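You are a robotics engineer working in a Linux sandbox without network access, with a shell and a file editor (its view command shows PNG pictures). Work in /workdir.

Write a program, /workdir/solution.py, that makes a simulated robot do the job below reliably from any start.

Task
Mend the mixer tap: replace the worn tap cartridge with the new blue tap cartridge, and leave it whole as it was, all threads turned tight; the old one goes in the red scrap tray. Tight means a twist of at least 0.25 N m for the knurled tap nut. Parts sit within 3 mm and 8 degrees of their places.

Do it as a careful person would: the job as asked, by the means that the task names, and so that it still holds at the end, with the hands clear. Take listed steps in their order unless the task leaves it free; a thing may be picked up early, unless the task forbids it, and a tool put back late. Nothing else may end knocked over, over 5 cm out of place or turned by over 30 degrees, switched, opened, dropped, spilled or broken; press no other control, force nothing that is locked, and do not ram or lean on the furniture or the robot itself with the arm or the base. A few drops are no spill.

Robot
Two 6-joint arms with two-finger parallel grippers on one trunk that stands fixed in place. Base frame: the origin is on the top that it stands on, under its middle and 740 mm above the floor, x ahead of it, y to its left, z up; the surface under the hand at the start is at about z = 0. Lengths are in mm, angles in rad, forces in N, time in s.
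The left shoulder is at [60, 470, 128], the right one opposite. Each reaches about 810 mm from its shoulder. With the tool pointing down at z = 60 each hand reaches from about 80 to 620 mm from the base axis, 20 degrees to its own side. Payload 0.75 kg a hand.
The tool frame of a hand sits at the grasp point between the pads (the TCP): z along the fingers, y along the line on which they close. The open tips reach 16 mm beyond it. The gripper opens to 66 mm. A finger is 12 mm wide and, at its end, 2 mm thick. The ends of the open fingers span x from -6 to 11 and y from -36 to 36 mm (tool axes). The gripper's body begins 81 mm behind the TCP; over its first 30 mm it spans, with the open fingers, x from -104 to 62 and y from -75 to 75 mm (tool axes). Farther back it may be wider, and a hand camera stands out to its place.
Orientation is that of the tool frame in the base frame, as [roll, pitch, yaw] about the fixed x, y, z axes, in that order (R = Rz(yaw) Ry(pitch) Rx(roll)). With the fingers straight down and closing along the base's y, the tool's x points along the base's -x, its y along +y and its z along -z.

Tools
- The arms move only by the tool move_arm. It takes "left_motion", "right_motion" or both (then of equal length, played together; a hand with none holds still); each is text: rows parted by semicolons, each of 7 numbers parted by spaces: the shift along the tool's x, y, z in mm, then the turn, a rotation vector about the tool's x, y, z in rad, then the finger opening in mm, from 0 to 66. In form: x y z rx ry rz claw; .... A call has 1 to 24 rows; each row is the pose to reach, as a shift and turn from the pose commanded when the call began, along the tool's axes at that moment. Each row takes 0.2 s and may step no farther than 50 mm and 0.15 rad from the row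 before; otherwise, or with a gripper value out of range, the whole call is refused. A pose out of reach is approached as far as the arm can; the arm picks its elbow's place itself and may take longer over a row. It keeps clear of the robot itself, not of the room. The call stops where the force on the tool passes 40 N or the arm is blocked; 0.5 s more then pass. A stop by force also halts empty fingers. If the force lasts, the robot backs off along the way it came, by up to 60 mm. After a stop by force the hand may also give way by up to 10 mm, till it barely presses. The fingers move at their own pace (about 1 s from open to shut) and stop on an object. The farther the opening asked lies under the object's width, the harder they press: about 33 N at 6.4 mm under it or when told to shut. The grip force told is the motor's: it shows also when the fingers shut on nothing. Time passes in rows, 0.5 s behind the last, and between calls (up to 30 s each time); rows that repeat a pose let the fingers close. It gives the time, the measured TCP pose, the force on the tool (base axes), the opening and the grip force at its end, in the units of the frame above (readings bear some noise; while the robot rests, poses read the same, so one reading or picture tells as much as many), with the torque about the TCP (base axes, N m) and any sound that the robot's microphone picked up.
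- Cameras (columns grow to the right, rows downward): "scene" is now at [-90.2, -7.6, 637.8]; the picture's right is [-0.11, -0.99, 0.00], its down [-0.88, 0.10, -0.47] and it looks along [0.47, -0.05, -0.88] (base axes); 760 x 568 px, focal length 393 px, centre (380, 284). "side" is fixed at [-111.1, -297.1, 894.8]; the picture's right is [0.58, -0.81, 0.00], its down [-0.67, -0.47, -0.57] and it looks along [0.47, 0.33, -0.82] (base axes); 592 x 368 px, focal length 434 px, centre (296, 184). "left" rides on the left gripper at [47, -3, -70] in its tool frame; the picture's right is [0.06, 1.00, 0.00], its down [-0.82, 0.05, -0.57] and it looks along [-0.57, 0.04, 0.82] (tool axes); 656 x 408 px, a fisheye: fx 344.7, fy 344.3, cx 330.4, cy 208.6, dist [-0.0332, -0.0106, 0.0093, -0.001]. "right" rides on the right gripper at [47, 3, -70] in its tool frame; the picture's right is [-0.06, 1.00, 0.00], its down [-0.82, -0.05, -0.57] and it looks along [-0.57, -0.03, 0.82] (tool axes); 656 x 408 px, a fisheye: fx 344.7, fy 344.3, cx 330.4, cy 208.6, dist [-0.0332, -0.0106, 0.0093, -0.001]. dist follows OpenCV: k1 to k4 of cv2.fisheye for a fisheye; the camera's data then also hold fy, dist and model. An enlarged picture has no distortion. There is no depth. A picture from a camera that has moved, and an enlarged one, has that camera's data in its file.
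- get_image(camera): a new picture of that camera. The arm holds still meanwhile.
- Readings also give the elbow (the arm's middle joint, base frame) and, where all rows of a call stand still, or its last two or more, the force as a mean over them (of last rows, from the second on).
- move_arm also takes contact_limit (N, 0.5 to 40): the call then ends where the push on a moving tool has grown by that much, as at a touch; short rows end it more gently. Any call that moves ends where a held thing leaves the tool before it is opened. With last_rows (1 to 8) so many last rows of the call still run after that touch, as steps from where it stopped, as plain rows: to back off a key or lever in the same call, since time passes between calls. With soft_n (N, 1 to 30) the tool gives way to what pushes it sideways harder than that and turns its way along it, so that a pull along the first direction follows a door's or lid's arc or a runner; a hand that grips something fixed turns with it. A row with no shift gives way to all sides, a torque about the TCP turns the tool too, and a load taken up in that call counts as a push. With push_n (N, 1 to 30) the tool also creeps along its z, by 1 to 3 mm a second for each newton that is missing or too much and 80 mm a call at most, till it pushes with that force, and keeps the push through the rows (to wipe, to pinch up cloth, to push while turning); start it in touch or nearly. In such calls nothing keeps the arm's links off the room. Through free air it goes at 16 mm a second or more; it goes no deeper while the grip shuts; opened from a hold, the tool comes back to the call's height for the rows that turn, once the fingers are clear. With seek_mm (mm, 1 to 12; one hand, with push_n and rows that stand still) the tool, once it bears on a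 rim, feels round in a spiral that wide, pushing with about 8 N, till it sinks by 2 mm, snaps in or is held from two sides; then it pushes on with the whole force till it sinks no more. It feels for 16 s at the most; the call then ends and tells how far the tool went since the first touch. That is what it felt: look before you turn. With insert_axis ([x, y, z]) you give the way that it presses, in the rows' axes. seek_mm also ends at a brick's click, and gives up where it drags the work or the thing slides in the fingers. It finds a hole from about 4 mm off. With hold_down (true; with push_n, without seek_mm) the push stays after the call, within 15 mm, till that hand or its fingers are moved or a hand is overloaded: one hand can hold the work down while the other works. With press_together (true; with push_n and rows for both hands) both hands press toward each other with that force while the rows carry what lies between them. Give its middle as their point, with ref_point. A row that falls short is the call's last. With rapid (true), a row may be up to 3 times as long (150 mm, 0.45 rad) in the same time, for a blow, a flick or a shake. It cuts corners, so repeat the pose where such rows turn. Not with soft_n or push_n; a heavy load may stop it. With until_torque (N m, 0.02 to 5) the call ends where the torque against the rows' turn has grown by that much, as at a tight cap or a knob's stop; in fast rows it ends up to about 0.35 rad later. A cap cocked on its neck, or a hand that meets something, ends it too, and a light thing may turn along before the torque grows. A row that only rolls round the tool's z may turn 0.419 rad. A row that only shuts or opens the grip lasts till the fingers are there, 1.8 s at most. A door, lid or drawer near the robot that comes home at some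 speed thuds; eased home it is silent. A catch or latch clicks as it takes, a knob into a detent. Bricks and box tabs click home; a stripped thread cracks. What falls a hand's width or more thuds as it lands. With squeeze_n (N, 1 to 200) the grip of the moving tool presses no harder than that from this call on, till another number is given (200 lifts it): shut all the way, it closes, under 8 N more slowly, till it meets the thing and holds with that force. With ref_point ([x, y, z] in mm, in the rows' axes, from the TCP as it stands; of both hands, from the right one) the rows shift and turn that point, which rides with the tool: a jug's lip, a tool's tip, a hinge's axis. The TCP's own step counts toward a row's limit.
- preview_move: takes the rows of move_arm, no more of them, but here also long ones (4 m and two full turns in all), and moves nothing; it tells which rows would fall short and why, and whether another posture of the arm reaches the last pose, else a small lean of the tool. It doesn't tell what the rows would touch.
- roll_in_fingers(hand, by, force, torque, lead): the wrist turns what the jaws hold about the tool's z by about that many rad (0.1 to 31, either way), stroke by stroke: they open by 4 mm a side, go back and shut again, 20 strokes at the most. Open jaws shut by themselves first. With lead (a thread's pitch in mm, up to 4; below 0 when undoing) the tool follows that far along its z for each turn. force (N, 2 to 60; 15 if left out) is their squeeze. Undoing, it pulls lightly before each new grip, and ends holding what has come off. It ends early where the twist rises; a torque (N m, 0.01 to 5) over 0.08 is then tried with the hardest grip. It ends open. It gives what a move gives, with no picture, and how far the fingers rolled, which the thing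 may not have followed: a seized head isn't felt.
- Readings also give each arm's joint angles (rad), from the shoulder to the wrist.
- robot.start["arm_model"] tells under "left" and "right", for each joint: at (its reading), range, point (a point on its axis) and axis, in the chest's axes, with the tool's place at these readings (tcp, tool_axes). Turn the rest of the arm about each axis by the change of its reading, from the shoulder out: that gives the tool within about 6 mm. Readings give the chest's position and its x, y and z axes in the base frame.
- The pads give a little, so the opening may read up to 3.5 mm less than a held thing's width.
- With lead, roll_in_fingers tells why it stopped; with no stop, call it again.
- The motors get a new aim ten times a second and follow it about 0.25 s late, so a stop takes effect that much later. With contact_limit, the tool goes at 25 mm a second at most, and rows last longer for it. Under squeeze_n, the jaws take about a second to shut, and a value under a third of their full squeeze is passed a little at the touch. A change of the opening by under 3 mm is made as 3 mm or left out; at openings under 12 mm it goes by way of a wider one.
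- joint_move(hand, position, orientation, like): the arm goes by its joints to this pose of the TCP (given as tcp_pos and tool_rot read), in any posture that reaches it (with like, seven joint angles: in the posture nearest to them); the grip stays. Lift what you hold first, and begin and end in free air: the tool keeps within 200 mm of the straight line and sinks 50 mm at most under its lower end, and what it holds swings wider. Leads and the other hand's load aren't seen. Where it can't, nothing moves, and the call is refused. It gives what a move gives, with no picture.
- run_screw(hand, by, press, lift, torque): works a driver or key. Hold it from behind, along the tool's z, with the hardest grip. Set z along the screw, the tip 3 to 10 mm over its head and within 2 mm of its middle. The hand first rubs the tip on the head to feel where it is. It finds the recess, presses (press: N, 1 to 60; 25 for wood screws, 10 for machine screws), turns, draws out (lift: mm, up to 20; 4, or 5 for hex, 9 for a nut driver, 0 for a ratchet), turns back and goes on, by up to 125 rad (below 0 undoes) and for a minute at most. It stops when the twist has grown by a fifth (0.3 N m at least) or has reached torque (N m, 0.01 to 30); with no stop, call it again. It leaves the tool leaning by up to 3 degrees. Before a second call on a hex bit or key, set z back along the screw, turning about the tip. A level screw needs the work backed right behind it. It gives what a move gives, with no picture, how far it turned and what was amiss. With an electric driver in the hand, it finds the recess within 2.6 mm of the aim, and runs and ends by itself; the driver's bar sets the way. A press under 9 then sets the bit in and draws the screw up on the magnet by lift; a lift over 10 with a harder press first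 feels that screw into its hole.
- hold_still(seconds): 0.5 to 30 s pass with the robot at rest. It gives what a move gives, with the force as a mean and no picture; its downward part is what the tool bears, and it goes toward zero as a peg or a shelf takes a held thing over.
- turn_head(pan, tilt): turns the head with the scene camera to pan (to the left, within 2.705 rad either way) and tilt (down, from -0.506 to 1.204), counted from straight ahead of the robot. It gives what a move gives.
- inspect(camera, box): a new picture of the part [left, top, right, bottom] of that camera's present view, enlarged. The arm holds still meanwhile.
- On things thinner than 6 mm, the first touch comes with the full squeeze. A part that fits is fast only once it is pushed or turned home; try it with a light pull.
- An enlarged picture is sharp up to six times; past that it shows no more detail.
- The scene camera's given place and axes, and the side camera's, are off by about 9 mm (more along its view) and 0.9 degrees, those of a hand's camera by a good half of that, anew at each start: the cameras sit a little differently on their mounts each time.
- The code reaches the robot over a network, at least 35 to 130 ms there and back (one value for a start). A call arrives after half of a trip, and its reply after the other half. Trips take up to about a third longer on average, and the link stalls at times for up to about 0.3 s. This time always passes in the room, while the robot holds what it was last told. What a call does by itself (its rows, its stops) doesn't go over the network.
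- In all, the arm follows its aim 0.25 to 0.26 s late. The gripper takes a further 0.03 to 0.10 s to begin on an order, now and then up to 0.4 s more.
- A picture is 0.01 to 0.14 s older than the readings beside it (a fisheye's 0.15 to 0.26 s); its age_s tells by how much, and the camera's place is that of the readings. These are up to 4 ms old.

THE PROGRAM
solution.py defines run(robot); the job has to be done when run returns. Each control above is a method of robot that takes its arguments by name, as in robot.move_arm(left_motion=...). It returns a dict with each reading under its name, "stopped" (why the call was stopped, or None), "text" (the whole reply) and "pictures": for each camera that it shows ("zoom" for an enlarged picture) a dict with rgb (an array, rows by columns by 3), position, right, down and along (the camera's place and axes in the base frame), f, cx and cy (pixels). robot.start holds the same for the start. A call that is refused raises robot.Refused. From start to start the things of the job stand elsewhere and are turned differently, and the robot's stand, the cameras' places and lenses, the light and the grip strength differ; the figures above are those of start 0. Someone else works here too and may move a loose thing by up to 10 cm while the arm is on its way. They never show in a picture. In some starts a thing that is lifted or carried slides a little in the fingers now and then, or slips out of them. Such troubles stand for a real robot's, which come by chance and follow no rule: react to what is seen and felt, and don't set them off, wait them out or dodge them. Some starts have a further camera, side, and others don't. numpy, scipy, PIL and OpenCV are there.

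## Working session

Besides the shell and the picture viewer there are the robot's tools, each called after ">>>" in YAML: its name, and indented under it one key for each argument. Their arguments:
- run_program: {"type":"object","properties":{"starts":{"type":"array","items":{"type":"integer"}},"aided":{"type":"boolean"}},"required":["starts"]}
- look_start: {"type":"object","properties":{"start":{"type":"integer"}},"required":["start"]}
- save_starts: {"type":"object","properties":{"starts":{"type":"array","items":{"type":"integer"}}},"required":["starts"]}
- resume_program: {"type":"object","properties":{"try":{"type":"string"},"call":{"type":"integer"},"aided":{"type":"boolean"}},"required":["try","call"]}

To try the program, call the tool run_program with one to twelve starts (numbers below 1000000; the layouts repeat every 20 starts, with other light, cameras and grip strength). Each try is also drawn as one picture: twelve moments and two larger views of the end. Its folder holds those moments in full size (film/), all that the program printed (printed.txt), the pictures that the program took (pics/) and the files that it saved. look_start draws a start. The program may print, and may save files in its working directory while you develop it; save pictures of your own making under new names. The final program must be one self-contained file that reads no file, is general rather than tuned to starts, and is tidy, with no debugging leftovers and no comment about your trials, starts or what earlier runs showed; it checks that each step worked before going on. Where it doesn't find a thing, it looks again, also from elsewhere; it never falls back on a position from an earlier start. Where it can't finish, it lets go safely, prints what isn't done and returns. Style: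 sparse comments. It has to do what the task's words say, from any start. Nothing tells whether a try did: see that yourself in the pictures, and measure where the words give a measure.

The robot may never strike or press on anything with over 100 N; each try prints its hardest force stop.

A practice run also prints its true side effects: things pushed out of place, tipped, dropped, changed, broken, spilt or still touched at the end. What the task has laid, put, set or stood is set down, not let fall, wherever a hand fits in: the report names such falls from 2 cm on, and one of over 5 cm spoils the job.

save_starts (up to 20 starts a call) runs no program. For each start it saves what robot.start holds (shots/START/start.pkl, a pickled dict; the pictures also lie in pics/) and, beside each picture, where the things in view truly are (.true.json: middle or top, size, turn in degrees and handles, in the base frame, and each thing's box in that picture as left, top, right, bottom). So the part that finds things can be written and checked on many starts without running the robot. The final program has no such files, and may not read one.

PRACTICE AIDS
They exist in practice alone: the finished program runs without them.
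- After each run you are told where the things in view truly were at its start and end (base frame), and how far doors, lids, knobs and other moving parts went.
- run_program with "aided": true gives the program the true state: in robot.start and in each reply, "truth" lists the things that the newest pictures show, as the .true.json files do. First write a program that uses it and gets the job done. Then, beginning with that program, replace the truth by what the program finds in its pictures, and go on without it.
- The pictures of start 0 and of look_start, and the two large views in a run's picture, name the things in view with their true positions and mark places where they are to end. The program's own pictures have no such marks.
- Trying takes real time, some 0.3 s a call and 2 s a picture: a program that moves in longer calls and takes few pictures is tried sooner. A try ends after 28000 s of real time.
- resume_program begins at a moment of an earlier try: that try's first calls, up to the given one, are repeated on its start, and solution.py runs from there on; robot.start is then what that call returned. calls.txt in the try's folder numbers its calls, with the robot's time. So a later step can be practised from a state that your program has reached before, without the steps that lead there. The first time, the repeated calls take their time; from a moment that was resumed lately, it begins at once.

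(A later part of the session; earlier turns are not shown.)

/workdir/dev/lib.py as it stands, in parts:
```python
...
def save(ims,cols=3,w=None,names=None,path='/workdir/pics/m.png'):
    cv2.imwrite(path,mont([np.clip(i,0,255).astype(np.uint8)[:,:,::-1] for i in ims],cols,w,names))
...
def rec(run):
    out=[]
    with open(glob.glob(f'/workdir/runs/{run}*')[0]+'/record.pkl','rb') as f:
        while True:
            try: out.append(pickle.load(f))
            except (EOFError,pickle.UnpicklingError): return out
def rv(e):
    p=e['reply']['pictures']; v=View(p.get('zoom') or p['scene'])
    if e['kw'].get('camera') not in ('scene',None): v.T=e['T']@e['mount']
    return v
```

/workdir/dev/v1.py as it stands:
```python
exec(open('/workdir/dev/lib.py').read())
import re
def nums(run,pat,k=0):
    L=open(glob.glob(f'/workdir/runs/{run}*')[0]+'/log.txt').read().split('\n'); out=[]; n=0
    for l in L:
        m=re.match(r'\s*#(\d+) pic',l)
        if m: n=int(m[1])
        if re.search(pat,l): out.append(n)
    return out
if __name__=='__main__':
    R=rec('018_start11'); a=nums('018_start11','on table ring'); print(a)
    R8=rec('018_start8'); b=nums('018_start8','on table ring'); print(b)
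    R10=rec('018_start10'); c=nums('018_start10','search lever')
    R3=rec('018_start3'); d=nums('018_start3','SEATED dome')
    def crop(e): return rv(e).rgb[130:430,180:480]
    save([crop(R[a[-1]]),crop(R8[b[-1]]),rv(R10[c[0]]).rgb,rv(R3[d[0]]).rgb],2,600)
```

View /workdir/pics/m.png

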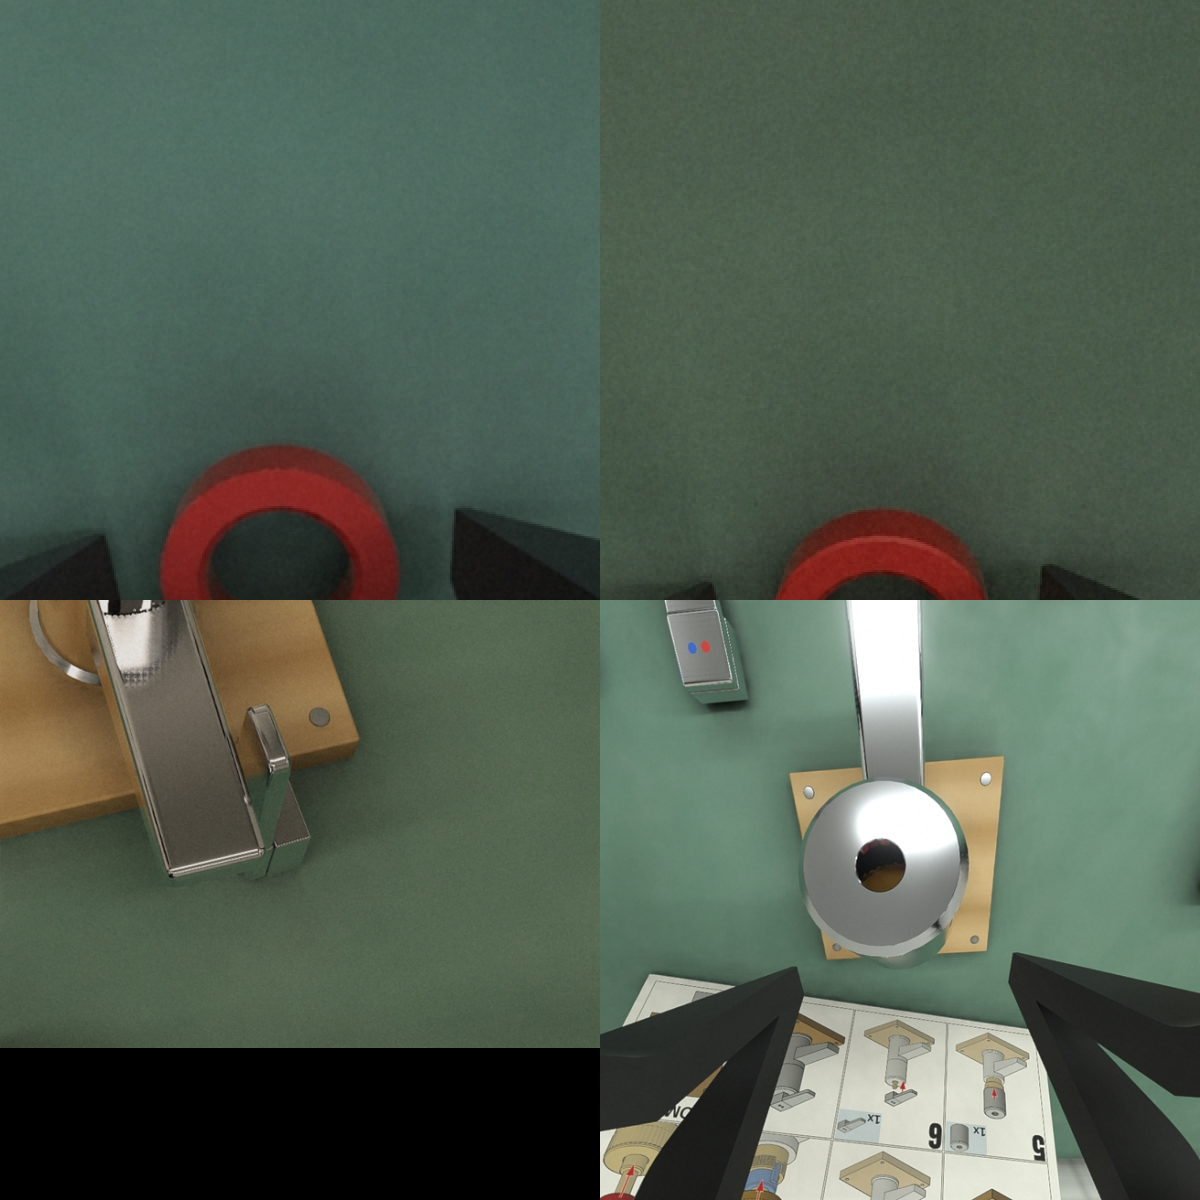

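```bash
cd /workdir && grep -A3 -E "^search blue|^lug" runs/018_start8/log.txt | grep -E "lug|on table|grasp|search" | sed 's/  */ /g' | cut -c1-140; cat > dev/v2.py <<'E'
exec(open('/workdir/dev/v1.py').read().split("if __name__")[0])
ims=[];nm=[]
for run in ('018_start8','016_start5','016_start3','016_start6'):
    R=rec(run)
    for n in nums(run,'^lug')[:3]:
        v=rv(R[n]); ims.append(v.rgb[:560,48:608]); nm.append(f'{run[-6:]} {n}')
save(ims,5,300,nm)
E
python dev/v2.py
```

```text
search blue cartridge [ 224.51 -296.72 20. ] 0:0.70 0:0.74 0:0.62 1:0.18 1:0.17 1:0.16 [229.7 -300.7 0.0 | 0.0 0.0 161.9] TRUE c=226 -300 40
lug [0.4 0.03 0.4 0.02]
search blue cartridge [ 220.43 -296.54 20. ] 0:0.69 0:0.70 0:0.71 1:0.20 1:0.18 1:0.13 [219.2 -294.8 0.0 | 0.0 0.0 165.5] TRUE c=216 -294 40
 grasp right [0.0 0.0 0.0 | 0.0 0.0 0.0] 0 0 30
lug [0.4 0.03 0.4 0.02]
search blue cartridge [ 251.5 -279.61 20. ] 0:0.73 0:0.66 0:0.74 1:0.20 1:0.19 1:0.09 [257.0 -283.3 0.0 | 0.0 0.0 171.1] TRUE c=257 -283 40 
 grasp right [0.0 0.0 0.0 | 0.0 0.0 0.0] 0 0 30
lug [0.4 0.03 0.4 0.02]
```

```bash
cd /workdir && wc -l src/*.py && cat dev/build.sh && cat src/a_geom.py src/b_view.py
```

```text
   99 src/a_geom.py
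  232 src/b_view.py
  197 src/c_arm.py
  152 src/d_shape.py
   80 src/e_parts.py
   69 src/f_scene.py
  617 src/g_job.py
 1446 total
#!/bin/bash
# dev/build.sh [RUN CALL]
cd /workdir
( cat src/[a-y]_*.py dev/spy.py; if [ -n "$1" ]; then echo "REPLAY = ('$1', $2)"; else echo "REPLAY = None"; fi; echo "DROPS = ${DROPS:-None}"; cat dev/main.py ) > solution.py
python -m py_compile solution.py
"""Mend the mixer tap: strip it, swap the cartridge, build it up again."""
import collections
import copy
import itertools
import re

import cv2
import numpy as np
from scipy.optimize import least_squares
from scipy.spatial.transform import Rotation

inv = np.linalg.inv
norm = np.linalg.norm
DOWN = np.diag([-1.0, 1.0, -1.0])
UP = np.array([0.0, 0.0, 1.0])


class Trouble(Exception):
    """A step did not work."""


class Lost(Trouble):
    """The part is no longer in the fingers."""


# ---------------------------------------------------------------- geometry

def turn(vector):
    return Rotation.from_rotvec(vector).as_matrix()


def rotvec(R):
    return Rotation.from_matrix(R).as_rotvec()


def pose(R=np.eye(3), p=(0, 0, 0)):
    T = np.eye(4)
    T[:3, :3], T[:3, 3] = R, p
    return T


def shift(x=0.0, y=0.0, z=0.0):
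    return pose(p=(x, y, z))


def nudge(v):
    return pose(turn(v[3:6]), v[:3])


def upright(p, yaw=0.0):
    return pose(turn(yaw * UP), p)


def pitch(angle):
    return pose(turn([0, angle, 0]))


def bank(angle):
    return pose(turn([angle, 0, 0]))


def spin(angle):
    return pose(turn(angle * UP))


def downward(p, yaw=0.0):
    return pose(turn(yaw * UP) @ DOWN, p)


def apply(T, points):
    return np.asarray(points, float) @ T[:3, :3].T + T[:3, 3]


def gap(A, B):
    """Shift and turn from pose A to pose B, in the outer frame's axes."""
    return np.r_[B[:3, 3] - A[:3, 3], rotvec(B[:3, :3] @ A[:3, :3].T)]


def blend(A, B, t):
    d = gap(A, B) * t
    return pose(turn(d[3:]) @ A[:3, :3], A[:3, 3] + d[:3])


def heading(T):
    return np.arctan2(T[1, 0], T[0, 0])


def wrap(a):
    return (a + np.pi) % (2 * np.pi) - np.pi


def unit(v):
    return v / norm(v, axis=-1, keepdims=True)


def block(*ranges):
    return np.stack(np.meshgrid(*[np.linspace(*r) for r in ranges]), -1).reshape(-1, len(ranges))


# ---------------------------------------------------------------- pictures

COLOURS = {"mat": ((-0.09, 0.055), (-0.06, 0.1)), "red": ((0.41, 2), (-0.25, 0.15)), "blue": ((-1, 0.07), (-2, -0.2)),
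           "brass": ((0.08, 0.38), (0.24, 2)), "wood": ((0.16, 0.38), (-0.02, 0.22)), "grey": ((0.055, 0.17), (-0.18, -0.01)),
           "warm": ((0.08, 0.38), (0.02, 2))}


class View:
    """An undistorted picture; T is the camera's pose in the frame one works in."""

    def __init__(self, picture):
        self.rgb = picture["rgb"].astype(np.float32)
        self.f = picture["f"]
        self.c = np.array([picture["cx"], picture["cy"]]) - 0.5
        u, _, vt = np.linalg.svd(np.array([picture[k] for k in ("right", "down", "along")], float).T)
        self.T = pose(u @ vt, picture["position"])
        self.h, self.w = self.rgb.shape[:2]
        self.log = np.log(cv2.GaussianBlur(self.rgb, (0, 0), 0.6) + 14)
        r, g, b = np.moveaxis(cv2.GaussianBlur(self.rgb, (0, 0), 0.8) + 6, -1, 0)
        red, yellow = (r - g) / (r + g), (g - b) / (g + b)
        mat = (red < -0.045) & (yellow > -0.01) & (yellow < 0.22) & (g > 35)
        self.light = g
        self.red = red - np.median(np.r_[red[mat], [-0.11] * 999])
        self.yellow = yellow - np.median(np.r_[yellow[mat], [0.09] * 999])

    def mask(self, colour):
        """Colours are told by their difference from the green mat's."""
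        (a, b), (c, d) = COLOURS[colour]
        return ((self.red > a) & (self.red < b) & (self.yellow > c) & (self.yellow < d)).astype(np.float32)

    def pix(self, q):
        return self.f * q[..., :2] / np.maximum(q[..., 2:], 1.0) + self.c

    def project(self, points, T=None):
        return self.pix(apply(inv(self.T if T is None else T), points))

    def on_plane(self, uv, z):
        uv = np.asarray(uv, float)
        d = np.concatenate([(uv - self.c) / self.f, np.ones(uv.shape[:-1] + (1,))], -1) @ self.T[:3, :3].T
        return self.T[:3, 3] + d * (z - self.T[2, 3]) / d[..., 2:]

    def shows(self, uv, margin=2):
        return (uv > margin).all(-1) & (uv < np.array([self.w, self.h]) - 1 - margin).all(-1)

    def covered(self, points):
        """The pixels within the points' outline."""
        outline = cv2.convexHull(self.project(points).clip(-4000, 4000).astype(np.int32))
        return cv2.fillConvexPoly(np.zeros((self.h, self.w), np.uint8), outline, 1) > 0

    def normals(self, T, points, along, outward):
        uv = self.project(points, T)
        d = self.project(points + 0.2 * along, T) - uv
        n = unit(np.stack([d[:, 1], -d[:, 0]], 1))
        flip = ((self.project(points + 0.2 * outward, T) - uv) * n).sum(1) < 0
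        return uv, np.where(flip[:, None], -n, n)


def sample(image, uv):
    grid = uv.reshape(-1, uv.shape[-2], 2).astype(np.float32)
    parts = [cv2.remap(image, grid[i:i + 30000], None, cv2.INTER_LINEAR, borderMode=cv2.BORDER_REPLICATE)
             for i in range(0, len(grid), 30000)]
    return np.concatenate(parts).reshape(uv.shape[:-1] + image.shape[2:])


def profiles(image, uv, n, steps):
    """Values along each normal, averaged over a strip three pixels wide."""
    side = np.stack([-n[:, 1], n[:, 0]], 1)[:, None]
    line = uv[:, None] + steps[..., None] * n[:, None]
    return sum(sample(image, line + j * side) for j in (-1, 0, 1)) / 3


def edge_middle(image, uv, n):
    """Moves points that lie near a step edge onto it, to a fraction of a pixel."""
    d = profiles(image, uv, n, np.arange(-3, 3.1, 0.5))
    a, b = d[:, :2].mean(1, keepdims=True), d[:, -2:].mean(1, keepdims=True)
    part = (d - b) / np.where(abs(a - b) < 1e-3, 1e-3, a - b)
    return uv + np.clip(part[:, 2:-2].sum(1) * 0.5 - 2.25, -2, 2)[:, None] * n


def solve(residuals, size=6, soft=0.3):
    scale = np.array([1, 1, 1, 0.005, 0.005, 0.005])[:size]
    return least_squares(residuals, np.zeros(size), loss="soft_l1", f_scale=soft, x_scale=scale, max_nfev=30)


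# ---------------------------------------------------------------- camera mount

def finger_outline(width):
    """Points, directions and outer sides of the open fingers' edges, in the tool frame."""
    points, along, outward = [], [], []
    for side in (-1, 1):
        far = np.array([-1.55, side * width / 2, 16])
        near = far + [10.2, side * 0.68, 0]
        for start, d, n, t in ((far, [1, 0, 0], [0, 0, 1], np.linspace(1.5, 8.7, 10)),
                               (far, [-0.167, 0, -1], [-1, -side, 0], np.linspace(2, 28, 20)),
                               (near, [0.249, side * 0.284, -1], [0, 0, 1], np.linspace(1.5, 14, 12))):
            points += list(start + t[:, None] * d)
            along += [d] * len(t)
            outward += [n] * len(t)
    return np.array(points), np.array(along, float), np.array(outward, float)


def fit_mount(view, given, width):
    """The hand camera's true pose in the tool frame, from the fingers in its picture."""
    P, D, N = finger_outline(width)
    grey = np.log(view.light + 4)
    soft = cv2.GaussianBlur(grey, (0, 0), 2)
    _, n = view.normals(given, P, D, N)
    a = np.arange(-11, 11.1, 0.7)
    grid = np.stack(np.meshgrid(a, a, np.arange(-13, 13.1, 1.3)), -1).reshape(-1, 1, 3)
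    uv = view.pix(apply(inv(given), P) - grid)
    score = np.clip(sample(soft, uv + 3 * n) - sample(soft, uv - 3 * n), -0.3, 0.3) * view.shows(uv)
    X = given @ pose(p=grid[score.mean(1).argmax(), 0])
    for reach in (8, 4, 2):
        uv, n = view.normals(X, P, D, N)
        steps = np.arange(-reach - 1, reach + 1.1, 0.5)
        values = profiles(grey, uv, n, steps)
        rise = values[:, 4:] - values[:, :-4]
        seen = edge_middle(view.rgb[..., 1].copy(), uv + steps[2:-2][rise.argmax(1), None] * n, n)
        ok = (rise.max(1) > 0.12) & view.shows(seen, 4)

        def residuals(x):
            moved = X @ nudge(x)
            return np.r_[((view.project(P, moved) - seen) * n).sum(1)[ok], gap(given, moved)[3:] / 0.004]

        fit = solve(residuals)
        X = X @ nudge(fit.x)
    return X if (abs(fit.fun[:-3]) < 0.8).sum() > 0.7 * len(P) else None


# ---------------------------------------------------------------- the tap's board

BOARD = np.array([70.0, 75.0, 18.0])
SPOUT = np.array([-124.0, 16.0, 85.4])
SCREWS = np.array([[x, y, 18.6] for x in (-58, 58) for y in (-63, 63)])


def board_outline(eye, count):
    points, outward = [], []
    for k in (0, 1):
        for side in (-1, 1):
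            p, n = np.zeros((count, 3)), np.zeros((count, 3))
            p[:, k], n[:, k] = side * BOARD[k], side
            p[:, 1 - k] = np.linspace(-0.94, 0.94, count) * BOARD[1 - k]
            p[:, 2] = -0.8 if side * eye[k] > BOARD[k] else BOARD[2] - 1
            points.append(p)
            outward.append(n)
    return np.vstack(points), np.cross(np.vstack(outward), UP), np.vstack(outward)


def search_board(view, T, span):
    P, _, N = board_outline(T[:3, 3], 16)
    wood, green = (cv2.GaussianBlur(view.mask(colour), (0, 0), 2.5) for colour in ("wood", "mat"))
    lean = np.radians(np.arange(-span, span + 0.1, 0.8))
    roll = np.radians(np.arange(-0.8 * span, 0.8 * span + 0.1, 1.6))
    turns = turn(np.stack(np.meshgrid(lean, lean, roll), -1).reshape(-1, 3)) @ T[:3, :3]
    best = (-1.0, T)
    for dz in np.linspace(-1.5, 1.5, 5) * span:
        eye = T[:3, 3] + dz * UP
        inner, outer = (view.pix((P + s * N - eye) @ turns) for s in (-4, 4))
        score = (sample(wood, inner) * sample(green, outer) * view.shows(outer)).mean(1)
        if score.max() > best[0]:
            best = (score.max(), pose(turns[score.argmax()], eye))
    return best[1]


def find_screws(view, T):
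    a = np.arange(-8, 8.01, 0.25)
    grid = np.stack(np.meshgrid(a, a, [0.0]), -1)[:, :, 0]
    r = norm(grid, axis=-1)
    points, seen = [], []
    for screw in SCREWS:
        uv = view.project(screw + grid, T)
        colour = sample(view.rgb, uv) + 6
        warm = (colour[..., 0] - colour[..., 2]) / (colour[..., 0] + colour[..., 2])
        ring, core = warm[(r > 6.5) & (r < 8)], np.median(warm[r < 1.5])
        if view.shows(uv).all() and ring.std() < 0.03 and np.median(ring) - core > 0.1:
            weight = np.clip(2 * (np.median(ring) - warm) / (np.median(ring) - core) - 0.5, 0, 1) * (r < 6.5)
            points.append(screw)
            seen.append(view.project(screw + (grid * weight[..., None]).sum((0, 1)) / weight.sum(), T))
    return np.reshape(points, (-1, 3)), np.reshape(seen, (-1, 2))


def find_spout(view, T):
    """The spout's two long edges: their points, normals and places in the picture."""
    x = np.linspace(-118, -32, 30)
    P = np.array([[a, side * SPOUT[1], SPOUT[2]] for side in (-1, 1) for a in x])
    uv, n = view.normals(T, P, np.array([1.0, 0, 0]), P * [0, 1, 0])
    steps = np.arange(11, -9.1, -0.5)
    v = profiles(view.log, uv, n, steps)
    change = norm(v[:, 2:] - v[:, :-2], axis=-1)
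    peak = (change[:, 1:-1] > 0.12) & (change[:, 1:-1] > change[:, 2:])
    i, k = np.arange(len(P)), peak.argmax(1)
    a, b, c = (change[i, k + j] for j in range(3))
    at = steps[2:-2][k] - 0.25 * np.clip((c - a) / np.maximum(2 * b - a - c, 1e-6), -1, 1)
    ok = peak.any(1) & (abs(at) < 7.5) & view.shows(uv, 4) & (sample(view.red, uv + 10 * n) < 0.37)
    ok = np.tile(ok[:30] & ok[30:] & (abs(at[:30] + at[30:]) < 3.5), 2)
    return P[ok], n[ok], (uv + at[:, None] * n)[ok]


def fit_board(view, guess, span, spout):
    """The camera's pose in the tap's frame and its information matrix, or None."""
    T = search_board(view, guess, span)
    contrast = view.rgb[..., 0] - view.rgb[..., 1]
    for reach in (12, 6, 3, 2):
        P, D, N = board_outline(T[:3, 3], 40)
        uv, n = view.normals(T, P, D, N)
        steps = np.arange(-reach - 3, reach + 3.1, 0.5)
        v = profiles(view.red, uv, n, steps)
        fall = (v[:, 4:-8] - v[:, 8:-4]) * ((v[:, :-12] > 0.14) & (v[:, :-12] < 0.37) & (v[:, 12:] < 0.06))
        seen = edge_middle(contrast, uv + steps[6:-6][fall.argmax(1), None] * n, n)
        ok = (fall.max(1) > 0.05) & view.shows(seen, 5)
        if ok.sum() < 40:
            return None
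        screws, spots = find_screws(view, T) if reach < 4 else (SCREWS[:0], seen[:0])
        Q, m, marks = find_spout(view, T)
        weight = 0.5 * (spout and reach < 4 and abs(T[1, 3]) < 14 and len(Q) > 12)

        def residuals(x):
            moved = T @ nudge(x)
            wide = np.reshape(((view.project(Q, moved) - marks) * m).sum(1), (2, -1))
            return np.r_[((view.project(P, moved) - seen) * n).sum(1)[ok], weight * (wide[0] - wide[1]),
                         2 * (view.project(screws, moved) - spots).ravel(), gap(guess, moved)[:3] / 200]

        fit = solve(residuals)
        T = T @ nudge(fit.x)
    good = abs(fit.fun[:ok.sum()]) < 0.5
    sides = np.bincount(np.flatnonzero(ok)[good] // 40, minlength=4)
    if good.sum() < 55 or good.mean() < 0.75 or np.sort(sides)[1] < 8:
        return None
    return T, fit.jac.T @ fit.jac / 0.4 ** 2
```

```bash
cd /workdir && cat src/c_arm.py src/d_shape.py
```

```text
# ---------------------------------------------------------------- the arm

class Arm:
    """One arm. T is its tool's true pose: the reading, corrected by what its camera has seen."""

    JOINTS = [0, 1, 3, 4, 5, 6]

    def __init__(self, robot, side):
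        self.robot, self.side = robot, side
        model = robot.start["arm_model"][side]
        chest = pose(np.array(robot.start["chest axes"], float).T, robot.start["chest position"])
        self.points = apply(chest, model["point"])[self.JOINTS]
        self.directions = unit(np.array(model["axis"], float)[self.JOINTS]) @ chest[:3, :3].T
        self.zero, self.limits = np.array(model["at"])[self.JOINTS], np.array(model["range"])[self.JOINTS]
        self.shoulder = self.points[1]
        self.mount = self.load = self.held = None
        self.sightings = []
        self.errors = np.zeros(10)
        self.note(robot.start)
        self.claw = min(66.0, round(self.width))

    def note(self, reply):
        get = lambda name: reply[f"{self.side}_{name}"]
        self.reply = reply
        read = pose(Rotation.from_euler("xyz", get("tool_rot")).as_matrix(), get("tcp_pos"))
        self.q = np.array(get("joint angles"), float)[self.JOINTS]
        self.force, self.torque = np.array(get("wrist_force")), np.array(get("wrist_torque"))
        self.width = get("grip_width")
        self.read, self.tool = read, inv(self.chain(self.q)[-1]) @ read
        self.T = self.true(self.q, self.tool, self.errors)
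        return reply

    def chain(self, q):
        """How far each link has moved from where the model has it."""
        T, out = np.eye(4), []
        for R, point in zip(turn(self.directions * (q - self.zero)[:, None]), self.points):
            T = T @ pose(R, point - R @ point)
            out.append(T)
        return np.array(out)

    def true(self, q, tool, errors):
        return upright(errors[6:9], errors[9]) @ self.chain(q + errors[:6])[-1] @ tool

    def joints(self, T, q):
        """The joint readings, found from q on, at which the tool is truly at T; None if out of reach."""
        T, q = inv(upright(self.errors[6:9], self.errors[9])) @ T, q + self.errors[:6]
        for _ in range(25):
            links = self.chain(q)
            d = gap(links[-1] @ self.tool, T)
            if norm(d * [1, 1, 1, 100, 100, 100]) < 0.02:
                return q - self.errors[:6]
            axes = np.einsum("kij,kj->ki", links[:, :3, :3], self.directions)
            points = np.einsum("kij,kj->ki", links[:, :3, :3], self.points) + links[:, :3, 3]
            step = np.linalg.lstsq(np.c_[np.cross(axes, T[:3, 3] - d[:3] - points), axes].T, d, rcond=None)[0]
            q = q + step / max(1, abs(step).max() / 0.4)
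        return None

    def posture(self, T):
        """The joint readings for the tool at T with the elbow up and the wrist unflipped; None if too near a limit."""
        x, y = T[:2, 3] - self.shoulder[:2]
        bearing = np.arctan2(y, x)
        q = self.joints(T, np.array([bearing, 0.3, 1.2, 0, 1.6, bearing - np.arctan2(-T[0, 1], T[1, 1])]))
        if q is None:
            return None
        q[5] = wrap(q[5])
        margin = np.array([0.1, 0.1, 0.25, 1.3, 0.06, 0.05])
        return q if q[4] > 0.25 and (abs(q - self.limits.mean(1)) < np.ptp(self.limits, axis=1) / 2 - margin).all() else None

    def line(self, goal):
        """Poses on the straight line to the goal, turning the way round that the joints allow."""
        q = self.posture(goal)
        if q is None:
            raise Trouble(f"the {self.side} arm does not reach far enough")
        count = 2 + int(max(norm(gap(self.T, goal)[:2]) / 25, abs(q - self.q).max() / 0.3))
        return [pose(self.true(self.q + t * (q - self.q), self.tool, self.errors)[:3, :3], blend(self.T, goal, t)[:3, 3])
                for t in np.linspace(0, 1, count)]

    def learn(self, camera, information):
        """Refits the joints' offsets to the camera poses seen so far; the newest counts most."""
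        self.sightings = self.sightings[-7:] + [(self.q, self.tool, camera, np.linalg.cholesky(information).T)]
        prior = np.array([0.03] * 6 + [10, 10, 4, 0.02])
        drift = np.array([1.5] * 3 + [0.006] * 3)

        def residuals(errors):
            out = [errors / prior]
            for age, (q, tool, seen, root) in enumerate(self.sightings[::-1]):
                E = inv(seen) @ self.true(q, tool, errors) @ self.mount
                e = np.r_[E[:3, 3], rotvec(E[:3, :3])]
                out.append(e / drift / 2 if age else root @ e)
            return np.concatenate(out)

        self.errors = least_squares(residuals, self.errors, x_scale=prior, max_nfev=8).x
        self.note(self.reply)

    def motion(self, rows):
        return {f"{self.side}_motion": "; ".join(" ".join(f"{v:.4f}" for v in row) for row in rows)}

    def play(self, rows, **options):
        reply = self.note(self.robot.move_arm(**self.motion(rows), **options))
        if self.load and self.width < self.held - 5:
            raise Lost(f"the {self.load.name} slipped out of the fingers")
        return reply

    def commands(self, path):
        """The poses to ask for so that the tool truly follows the path, as far as that is in reach."""
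        q, out = self.q, []
        for T in path:
            q = self.joints(T, q)
            if q is None:
                break
            out.append(self.chain(q)[-1] @ self.tool)
        return out

    def row(self, E):
        return [*E[:3, 3], *rotvec(E[:3, :3]), self.claw]

    def reaches(self, T):
        """Whether the tool gets there, with a margin, without meeting the robot's own body."""
        inward = pose(p=12 * unit((self.shoulder - T[:3, 3]) * [1, 1, 0]) - 8 * UP)
        path = self.commands([shift(z=120) @ P for P in self.line(T)[1:]] + [inward @ T])
        path = path[::-1 - len(path) // 20][::-1]
        reply = self.robot.preview_move(**self.motion([self.row(inv(self.read) @ P) for P in path]))
        say("   preview", len(path), reply["text"][:300]) if "every row" not in reply["text"] else 0
        return not re.search(rf"row {len(path)}\b[^;]*body", reply["text"])

    def glide(self, *targets, step=30.0, rest=0, **options):
        """Through the poses in straight lines, easing in and out. False if stopped on the way."""
        corners = [self.T, *targets]
        legs = [max(norm(d[:3]) / step, norm(d[3:]) / 0.125, 1e-6) for d in map(gap, corners, corners[1:])]
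        ends = np.r_[0, np.cumsum(legs)]
        ramp = [0.35, 0.7] if ends[-1] > 2.5 else []
        paces = np.array(ramp + [1.0] * int(np.ceil(ends[-1] - 2 * sum(ramp))) + ramp[::-1])
        path = []
        for s in np.cumsum(paces) / paces.sum() * ends[-1]:
            k = min(np.searchsorted(ends, s) - 1, len(legs) - 1)
            path.append(blend(corners[k], corners[k + 1], (s - ends[k]) / legs[k]))
        start, wanted, path = self.read, len(path), self.commands(path)
        whole = len(path) == wanted
        path += path[-1:] * rest
        while path:
            count = len(path) if len(path) <= 23 else 18
            part, path = path[:count], path[count:]
            reply = self.play([self.row(inv(start) @ T) for T in part], **options)
            start = part[-1]
            if reply["stopped"] or "out of reach" in reply["text"]:
                return False
        return whole

    def roll(self, angle, pace=0.4, **options):
        """Turns the wrist alone; positive is clockwise as seen from above."""
        count = int(np.ceil(abs(angle) / pace))
        return self.play([[0, 0, 0, 0, 0, angle * (i + 1) / count, self.claw] for i in range(count)], **options)

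    def settle(self, target, within=0.8, tries=5):
        """Corrects by the readings until the tool rests at the target."""
        for _ in range(tries):
            d = gap(self.T, target)
            if norm(d[:3] * [1, 1, 0.4]) < within and norm(d[3:]) < 0.012 * within:
                return True
            if not self.glide(blend(self.T, target, 1.0 if norm(d[:3]) > 6 else 0.8), step=15):
                return False
        return False

    def descend(self, target, within=0.7):
        """Down in shrinking steps, so that the joints' friction keeps its sense while the aim is corrected."""
        for left in (14, 7, 3, 1):
            if left + 1.5 < apply(inv(self.T), target[:3, 3])[2] and not self.glide(target @ shift(z=-left), step=12):
                return False
        for _ in range(5):
            E = inv(self.T) @ target
            if norm(E[:2, 3]) < within and -3 < E[2, 3] < 2 and norm(rotvec(E[:3, :3])) < 0.015 * within:
                break
            if not self.glide(target @ shift(z=max(0, -E[2, 3]) if E[2, 3] > -3 else 0)):
                return False
        return True

    def press(self, force, rows, **options):
        """Creeps straight down till it pushes with that force."""
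        way = (inv(self.read) @ self.commands([shift(z=-5) @ self.T])[0])[:3, 3]
        return self.play([self.row(np.eye(4))] * rows, push_n=force, insert_axis=unit(way).tolist(), **options)

    def fingers(self, opening, rest=0, **options):
        self.claw = opening
        return self.play([[0] * 6 + [opening]] * (1 + rest), **options)

    def picture(self, box):
        view = View(self.robot.inspect(camera=self.side, box=box)["pictures"]["zoom"])
        if self.mount is not None:
            view.T = self.T @ self.mount
        return view

    def calibrate(self):
        view = self.picture([140, 70, 520, 290])
        self.mount = fit_mount(view, inv(self.read) @ view.T, self.width)
        return self.mount is not None


# ---------------------------------------------------------------- the parts' shapes

class Shape:
    """A turned profile of (radius, z) corners, and bars between two ends of (x, half width, low z, high z)."""

    def __init__(self, profile=(), bars=(), dots=(), marks=()):
        self.profile = np.reshape(profile, (-1, 2)).astype(float)
        self.bars = np.reshape(bars, (-1, 2, 4)).astype(float)
        self.solid = np.zeros((900, 400), np.uint8)
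        if len(profile):
            cv2.fillPoly(self.solid, [np.round(self.profile * 10).astype(np.int32)], 1)
            self.solid = cv2.erode(self.solid, np.ones((3, 3)), borderType=cv2.BORDER_REFLECT)
            self.solid[:2] = 0
        lines = [self.line(a, b) for a, b in zip(marks, np.roll(marks, 1, 0))]
        for r, *middle in [(r, 0, 0, z) for r, z in self.profile if r > 0] + list(dots):
            a = np.linspace(0, 2 * np.pi, int(3 * r + 12), endpoint=False)
            radial = np.stack([np.cos(a), np.sin(a), 0 * a], 1)
            lines.append(np.c_[r * radial + middle, np.cross(UP, radial)])
        for bar in self.bars:
            a, b = np.array([[[x, w, low], [x, w, high], [x, -w, high], [x, -w, low]] for x, w, low, high in bar])
            for k in range(4):
                lines += [self.line(a[k], b[k]), self.line(a[k - 1], a[k]), self.line(b[k - 1], b[k])]
        self.lines = np.vstack(lines)
        self.place(np.eye(4))

    def place(self, frame):
        self.frame, self.points = frame, apply(frame, self.lines[:, :3])
        self.height, self.radius = self.points[:, 2].max(), norm(self.points[:, :2], axis=1).max()
        self.middle = 0.8 * self.height * UP
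        self.size = norm(self.points - self.middle, axis=1).max()

    def resting(self, tipped):
        """The shape as it lies on a flat top when it is tipped like that."""
        other = copy.copy(self)
        other.place(shift(z=-apply(tipped, self.points)[:, 2].min()) @ tipped)
        return other

    @staticmethod
    def line(a, b):
        count = max(1, int(norm(b - a) / 1.5))
        t = (np.arange(count)[:, None] + 0.5) / count
        return np.c_[a + t * (b - a), np.tile(unit(b - a), (count, 1))]

    def contains(self, points):
        r, z = np.hypot(points[..., 0], points[..., 1]), points[..., 2]
        out = self.solid[np.clip(z * 10 + 0.5, 0, 899).astype(int), np.clip(r * 10 + 0.5, 0, 399).astype(int)] > 0
        for a, b in self.bars:
            t = (points[..., 0] - a[0]) / (b[0] - a[0])
            w, low, high = (a[k] + t * (b[k] - a[k]) for k in (1, 2, 3))
            out |= (abs(t - 0.5) < 0.499) & (abs(points[..., 1]) < w - 0.05) & (z > low + 0.05) & (z < high - 0.05)
        return out

    def edges(self, eye):
        """Points and directions of the edges and outlines that show from the eye."""
        lines, eye = [self.lines], apply(inv(self.frame), eye)
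        for (r, z), (r2, z2) in zip(self.profile, self.profile[1:]):
            if 0 < r == r2 < norm(eye[:2]) and z2 > z + 3:
                for side in (-1, 1):
                    p = turn(side * np.arccos(r / norm(eye[:2])) * UP) @ (r * unit(eye * [1, 1, 0]))
                    lines.append(self.line(p + z * UP, p + z2 * UP))
        lines = np.vstack(lines)
        rays = lines[:, None, :3] + unit(eye - lines[:, None, :3]) * np.arange(0.4, 100, 0.8)[:, None]
        lines = lines[~self.contains(rays).any(1)]
        return apply(self.frame, lines[:, :3]), lines[:, 3:] @ self.frame[:3, :3].T


def crossings(view, T, P, D):
    uv = view.pix(apply(T, P))
    d = view.pix(apply(T, P + 0.2 * D)) - uv
    return uv, np.stack([d[:, 1], -d[:, 0]], 1) / np.maximum(norm(d, axis=1, keepdims=True), 1e-6)


def slope(image, uv, n, step):
    return norm(sample(image, uv + step * n) - sample(image, uv - step * n), axis=-1)


def best_guess(view, shape, guesses, blur):
    """Of poses that differ little, the one whose edges fall best on the picture's, and its score."""
    guesses = inv(view.T) @ np.array(guesses)
    P, D = shape.edges(inv(guesses[len(guesses) // 2])[:3, 3])
    P, D = P[::1 + len(P) // 150], D[::1 + len(P) // 150]
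    moved = lambda points: view.pix(points @ guesses[:, :3, :3].transpose(0, 2, 1) + guesses[:, None, :3, 3])
    uv = moved(P)
    n = unit((moved(P + 0.2 * D) - uv)[..., ::-1] * [1, -1] + 1e-9)
    image = cv2.GaussianBlur(view.log, (0, 0), blur)
    across, along = slope(image, uv, n, blur), slope(image, uv, n[..., ::-1] * [1, -1], blur)
    score = (np.minimum(across, 0.3) - np.minimum(along, 0.3)) * view.shows(uv)
    return view.T @ guesses[score.mean(1).argmax()], score.mean(1).max()


def fit_shape(view, shape, guess, prior, spread, reaches=(5, 3, 2, 1.5)):
    """Refines a pose on the picture's edges. spread: how far it may differ from the prior, in its own axes."""
    X = guess
    for reach in reaches:
        T = inv(view.T) @ X
        P, D = shape.edges(inv(T)[:3, 3])
        uv, n = crossings(view, T, P, D)
        steps = np.arange(-reach - 1.5, reach + 1.6, 0.5)
        v = profiles(view.log, uv, n, steps)
        rise = norm(v[:, 4:] - v[:, :-4], axis=-1)
        before, here, after = rise[:, :-2], rise[:, 1:-1], rise[:, 2:]
        merit = (here >= before) * (here > after) * np.minimum(here, 0.4) * np.exp(-(steps[3:-3] / reach) ** 2)
        i, k = np.arange(len(P)), merit.argmax(1)
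        part = (after - before)[i, k] / np.maximum(2 * here - before - after, 1e-6)[i, k]
        seen = uv + (steps[3:-3][k] + 0.25 * np.clip(part, -1, 1))[:, None] * n
        shown = view.shows(uv, 5)
        ok = shown & (merit[i, k] > 0) & (here[i, k] > 0.09)

        def residuals(x):
            E = inv(prior) @ X @ nudge(x)
            off = np.r_[E[:3, 3], rotvec(E[:3, :3])] / spread
            return np.r_[((view.pix(apply(T @ nudge(x), P)) - seen) * n).sum(1)[ok], off * (1 + abs(off))]

        fit = solve(residuals, soft=0.5)
        X = X @ nudge(fit.x)
    return X, (abs(fit.fun[:-6]) < 0.8).sum() / max(shown.sum(), 40)


def around(T, centre, span, step):
    """Poses on a grid about T, turned about a point of its own."""
    ranges = [np.linspace(-a, a, 2 * int(round(a / b)) + 1) * (a >= b / 2) for a, b in zip(span, step)]
    grid = np.stack(np.meshgrid(*ranges), -1).reshape(-1, 6)
    E = np.tile(np.eye(4), (len(grid), 1, 1))
    E[:, :3, :3] = turn(grid[:, 3:])
    E[:, :3, 3] = grid[:, :3] + centre - E[:, :3, :3] @ centre
    return T @ E


def scan(view, shape, X, span, size, limit=np.inf):
    """The best pose on a grid of that size within the span."""
    step = np.array([1, 1, 1, 1 / shape.size, 1 / shape.size, 1 / shape.radius])
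    scale = view.f / norm(apply(X, shape.middle) - view.T[:3, 3])
    poses = around(X, shape.middle, np.minimum(span, limit * step), size * step)
    return best_guess(view, shape, poses, max(1.0, 0.45 * size * scale))


def best(fits):
    return max(fits, key=lambda fit: fit[1])


def fit_part(view, shape, colour, guess, span, spread):
    """A part's pose within span of the guess and how well it fits, from 0 to 1."""
    spread, rough = np.array(spread, float), scan(view, shape, guess, span, 3.5)[0]
    starts = [guess] + [scan(view, shape, X, span, 1.2, 3.5)[0] for X in (guess, rough)]
    X, quality = best(fit_shape(view, shape, X, guess, spread) for X in starts)
    if span[5]:
        turned = best_guess(view, shape, [X @ spin(a) for a in np.linspace(-0.4, 0.4, 41)], 1.5)[0]
        X, quality = best([(X, quality), fit_shape(view, shape, turned, guess, spread, (2, 1.5))])
    inside = view.covered(apply(X, shape.points))
    return X, quality * (inside.any() and view.mask(colour)[inside].mean() > 0.15)
```

```bash
cd /workdir && cat src/e_parts.py src/f_scene.py
```

```text
NUT = Shape([(21.5, 0), (24.9, 0), (24.9, 26.2), (23.85, 27.3), (9.9, 27.3), (9.9, 24), (21.5, 24)])
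RING = Shape([(10.3, 0), (14.9, 0), (14.9, 8.9), (14.4, 9.4), (10.3, 9.4)])
DOME = Shape([(26, 0), (28, 0), (28, 58.1), (25, 61.2), (8, 61.2), (8, 59), (26, 59)])
CARTRIDGE = Shape([(0, 0), (15.5, 0), (15.5, 39), (14.5, 40), (9, 40), (9, 53.2), (8, 54.2), (0, 54.2)],
                  [(-3.9, 3.9, 54.2, 80.3), (3.9, 3.9, 54.2, 80.3), (-19.3, 3.2, 16, 34.7), (-15, 3.2, 16, 34.7)])
LEVER = Shape([], [(-15.5, 15.1, 0, 19.4), (15.5, 15.1, 0, 19.4), (-83.3, 11.4, 15, 19.4), (-15.5, 14.9, 14, 19.4),
                   (-14.8, 14, 19.4, 20.5), (14.4, 14, 19.4, 20.5), (-82.2, 10.3, 19.4, 20.5), (-16.2, 13.8, 19.4, 20.5)],
              [(2.5, 0, 4, 21.2), (2.5, 0, -4, 21.2)], 4.4 * np.array([(1, 1, 0), (1, -1, 0), (-1, -1, 0), (-1, 1, 0)]))
WHOLE_TAP = Shape([], [(-83.3, 11.4, 182, 187), (15.5, 15.1, 181, 187), (-124, 16, 75, 85.4), (-28, 16, 70, 85.4)])


def lug_angle(view, X):
    """By which quarter turn the pose of a cartridge that is seen from above misses its lug."""
    lug = np.array([[x, y, z] for x in (-18.5, -17.5) for y in (-2, 0, 2) for z in (18, 26, 34)])
    body = CARTRIDGE.lines[norm(CARTRIDGE.lines[:, :2], axis=1) < 15.6, :3]
    outline = cv2.convexHull(view.project(apply(X, body * [1.05, 1.05, 1])).astype(np.float32))
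    scores = []
    for quarter in range(4):
        uv = view.project(apply(X @ spin(quarter * np.pi / 2), lug))
        clear = np.array([cv2.pointPolygonTest(outline, (u, v), False) < 0 for u, v in uv]) & view.shows(uv)
        scores.append((sample(view.mask("blue"), uv[None])[0, clear].sum() + 0.4) / (clear.sum() + 1))
    say("lug", np.array(scores))
    return np.argmax(scores) * np.pi / 2


class Part:
    """seat: its height on the tap; entry: how far above that it first meets a tight place; push: what seats it;
    grip and waist: the height at which it is held when upright, and when tipped;
    sides: the ways in which it can rest, each with the width that it is held by and the side to turn it onto next."""

    def __init__(self, name, shape, colour, seat, entry, push, grip, waist, sides, ahead=2.0):
        self.name, self.shape, self.colour = name, shape, colour
        self.seat, self.entry, self.push, self.waist = seat, entry, push, waist
        self.sides = [shape.resting(tipped) for tipped, _, _ in sides]
        _, self.widths, self.after = zip(*sides)
        self.grasp, self.opening = downward([ahead, 0, grip]), gape(self.widths[0])
        self.round = not len(shape.bars)
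        self.spot, self.side, self.last = None, 0, None

    def lay(self, X, side):
        self.spot, self.side, self.last = X, side, X[:3, 3]

    def spins(self, side):
        """Whether it looks the same however it is turned when it rests on that side."""
        return self.round and side != 1

    def grasps(self, spot, side):
        """The ways to hold it as it rests: cost, its spot, the tool's pose on that, and the side to put it down on."""
        frame = self.sides[side].frame
        onward = frame[:3, :3] @ self.sides[self.after[side]].frame[2, :3]
        for X in [spot @ spin(a * np.pi / 6) for a in range(12)] if self.spins(side) else [spot]:
            if side:
                above = downward(apply(frame, self.waist * UP), np.arctan2(onward[1], onward[0]))
                for lean, yaw in itertools.product((0, 0.3, -0.3, 0.55, -0.55, 0.72, 0.8), (0, np.pi)):
                    grasp = above @ pitch(lean) @ spin(yaw) @ shift(-3.5, 0, -9)
                    yield (8 - 10 * lean, X, grasp, self.after[side]) if lean > 0.7 else (20 + 10 * abs(lean), X, grasp, side)
                continue
            quarters = (0,) if self.round else (0, 2) if self.shape is LEVER else (0, 1, -1, 2)
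            for lean, quarter in itertools.product((0, 0.3, -0.3, 0.55, -0.55, 0.75, -0.75), quarters):
                cost = 10 * abs(lean) + abs(quarter) + 3 * bool(lean or quarter)
                yield cost, X, frame @ spin(quarter * np.pi / 2) @ self.grasp @ pitch(lean), 0


def gape(width):
    return min(66, max(30, width + 17))


def parts():
    """The tap's parts from the bottom up, and the new cartridge."""
    erect, lying, over = np.eye(4), pitch(np.pi / 2), pitch(np.pi)
    worn, new = (Part(name, CARTRIDGE, colour, 100, 28, 12, 72, 26, [(erect, 7, 0), (lying, 32, 0)], 2.5)
                 for name, colour in (("worn cartridge", "wood"), ("blue cartridge", "blue")))
    nut = Part("nut", NUT, "warm", 117, 13, 6, 20, 14, [(erect, 48, 0), (lying, 48, 0), (over, 48, 1)], 0.5)
    ring = Part("ring", RING, "red", 144, 10.5, 4, 17, 5, [(erect, 28, 0), (lying, 28, 0)])
    dome = Part("dome", DOME, "grey", 100, 44, 5, 48, 33, [(erect, 54.5, 0), (lying, 54.5, 0), (over, 54.5, 1)])
    flanks = [(bank(side * np.pi / 2) @ spin(side * 0.054), 20, 1) for side in (-1, 1)]
    lever = Part("lever", LEVER, "grey", 167, 13.5, 18, 17, 10, [(pitch(-0.2), 31, 0), (lying, 31, 0), (over, 31, 1)] + flanks)
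    return worn, nut, ring, dome, lever, new


# ---------------------------------------------------------------- the table from the head

CELL = 4.0
TABLE = np.stack(np.meshgrid(np.arange(-100, 700, CELL), np.arange(-700, 700, CELL), [0.0], indexing="ij"), -1)[:, :, 0]


def from_above(view, colour, z=0.0):
    uv = view.project(TABLE + z * UP)
    return sample(view.mask(colour), uv) * view.shows(uv)


def cell(points):
    return (points[..., 1::-1] - TABLE[0, 0, 1::-1]) / CELL


def blobs(view, mask, z, least, most):
    """Middles of the mask's patches whose area, seen square on, lies between least and most."""
    count, labels, stats, middles = cv2.connectedComponentsWithStats(mask.astype(np.uint8))
    places = view.on_plane(middles[1:], z)
    depth = apply(inv(view.T), places)[:, 2]
    area = stats[1:, cv2.CC_STAT_AREA] * depth ** 3 / view.f ** 2 / norm(places - view.T[:3, 3], axis=1)
    return list(places[(area > least) & (area < most) & (depth > 0)])


def guess_board(view):
    """The board's pose, up to quarter turns, where wood lies inside its outline and mat outside."""
    wood, mat = (cv2.GaussianBlur(from_above(view, colour, BOARD[2]), (0, 0), 1) for colour in ("wood", "mat"))
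    places = TABLE[cv2.dilate(wood, np.ones((15, 15))) > 0.8][:, None]
    P, _, N = board_outline(np.zeros(3), 10)
    best = (0.3, None)
    for yaw in np.radians(np.arange(-45, 45, 5)) if len(places) else ():
        inner, outer = (cell(places + (P + s * N) @ turn(yaw * UP).T) for s in (-7, 12))
        score = (sample(wood, inner) * sample(mat, outer)).mean(1)
        if score.max() > best[0]:
            best = (score.max(), upright(places[score.argmax(), 0], yaw))
    return best[1]


def changes(view, before):
    """Where the view differs from an earlier one, leaving out where the mat has come free."""
    pixels = np.stack(np.meshgrid(np.arange(view.w), np.arange(view.h)), -1)
    uv = before.project(view.on_plane(pixels, 0))
    mat, was_mat = view.mask("mat") > 0, sample(before.mask("mat"), uv) > 0.5
    d = cv2.GaussianBlur(view.log - sample(before.log, uv), (0, 0), 1)
    return (abs(d - np.median(d[mat & was_mat], 0)).max(-1) > 0.13) & before.shows(uv) & (was_mat | ~mat)


def distance(free):
    """For each cell of the table, how far it is to one that is not free."""
    return CELL * cv2.distanceTransform(free.astype(np.uint8), cv2.DIST_L2, 5)


def from_leaflet(view):
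    bright = sample(view.light, view.project(TABLE)) > 0.7 * np.median(view.light[view.mask("mat") > 0])
    return distance(cv2.blur(from_above(view, "grey") * bright, (21, 21)) < 0.47)


def from_box(points, X, low, high):
    local = apply(inv(X), points)
    return norm(local - np.clip(local, low, high), axis=-1)


def hand_points(opening):
    """Points on the fingers, the camera and the gripper's body, in the tool frame."""
    fingers = [[x, side * (opening / 2 + y), 16 - t] for t in np.linspace(0, 97, 20) for side in (-1, 1)
               for x in np.linspace(-1.6 - 0.167 * t, 8.7 + 0.249 * t, 3) for y in (0, 2 + 0.284 * t)]
    return np.vstack([fingers, block((35, 70, 3), (-22, 22, 4), (-62, -81, 2)), block((-104, 62, 9), (-75, 75, 8), (-81, -141, 3))])
```

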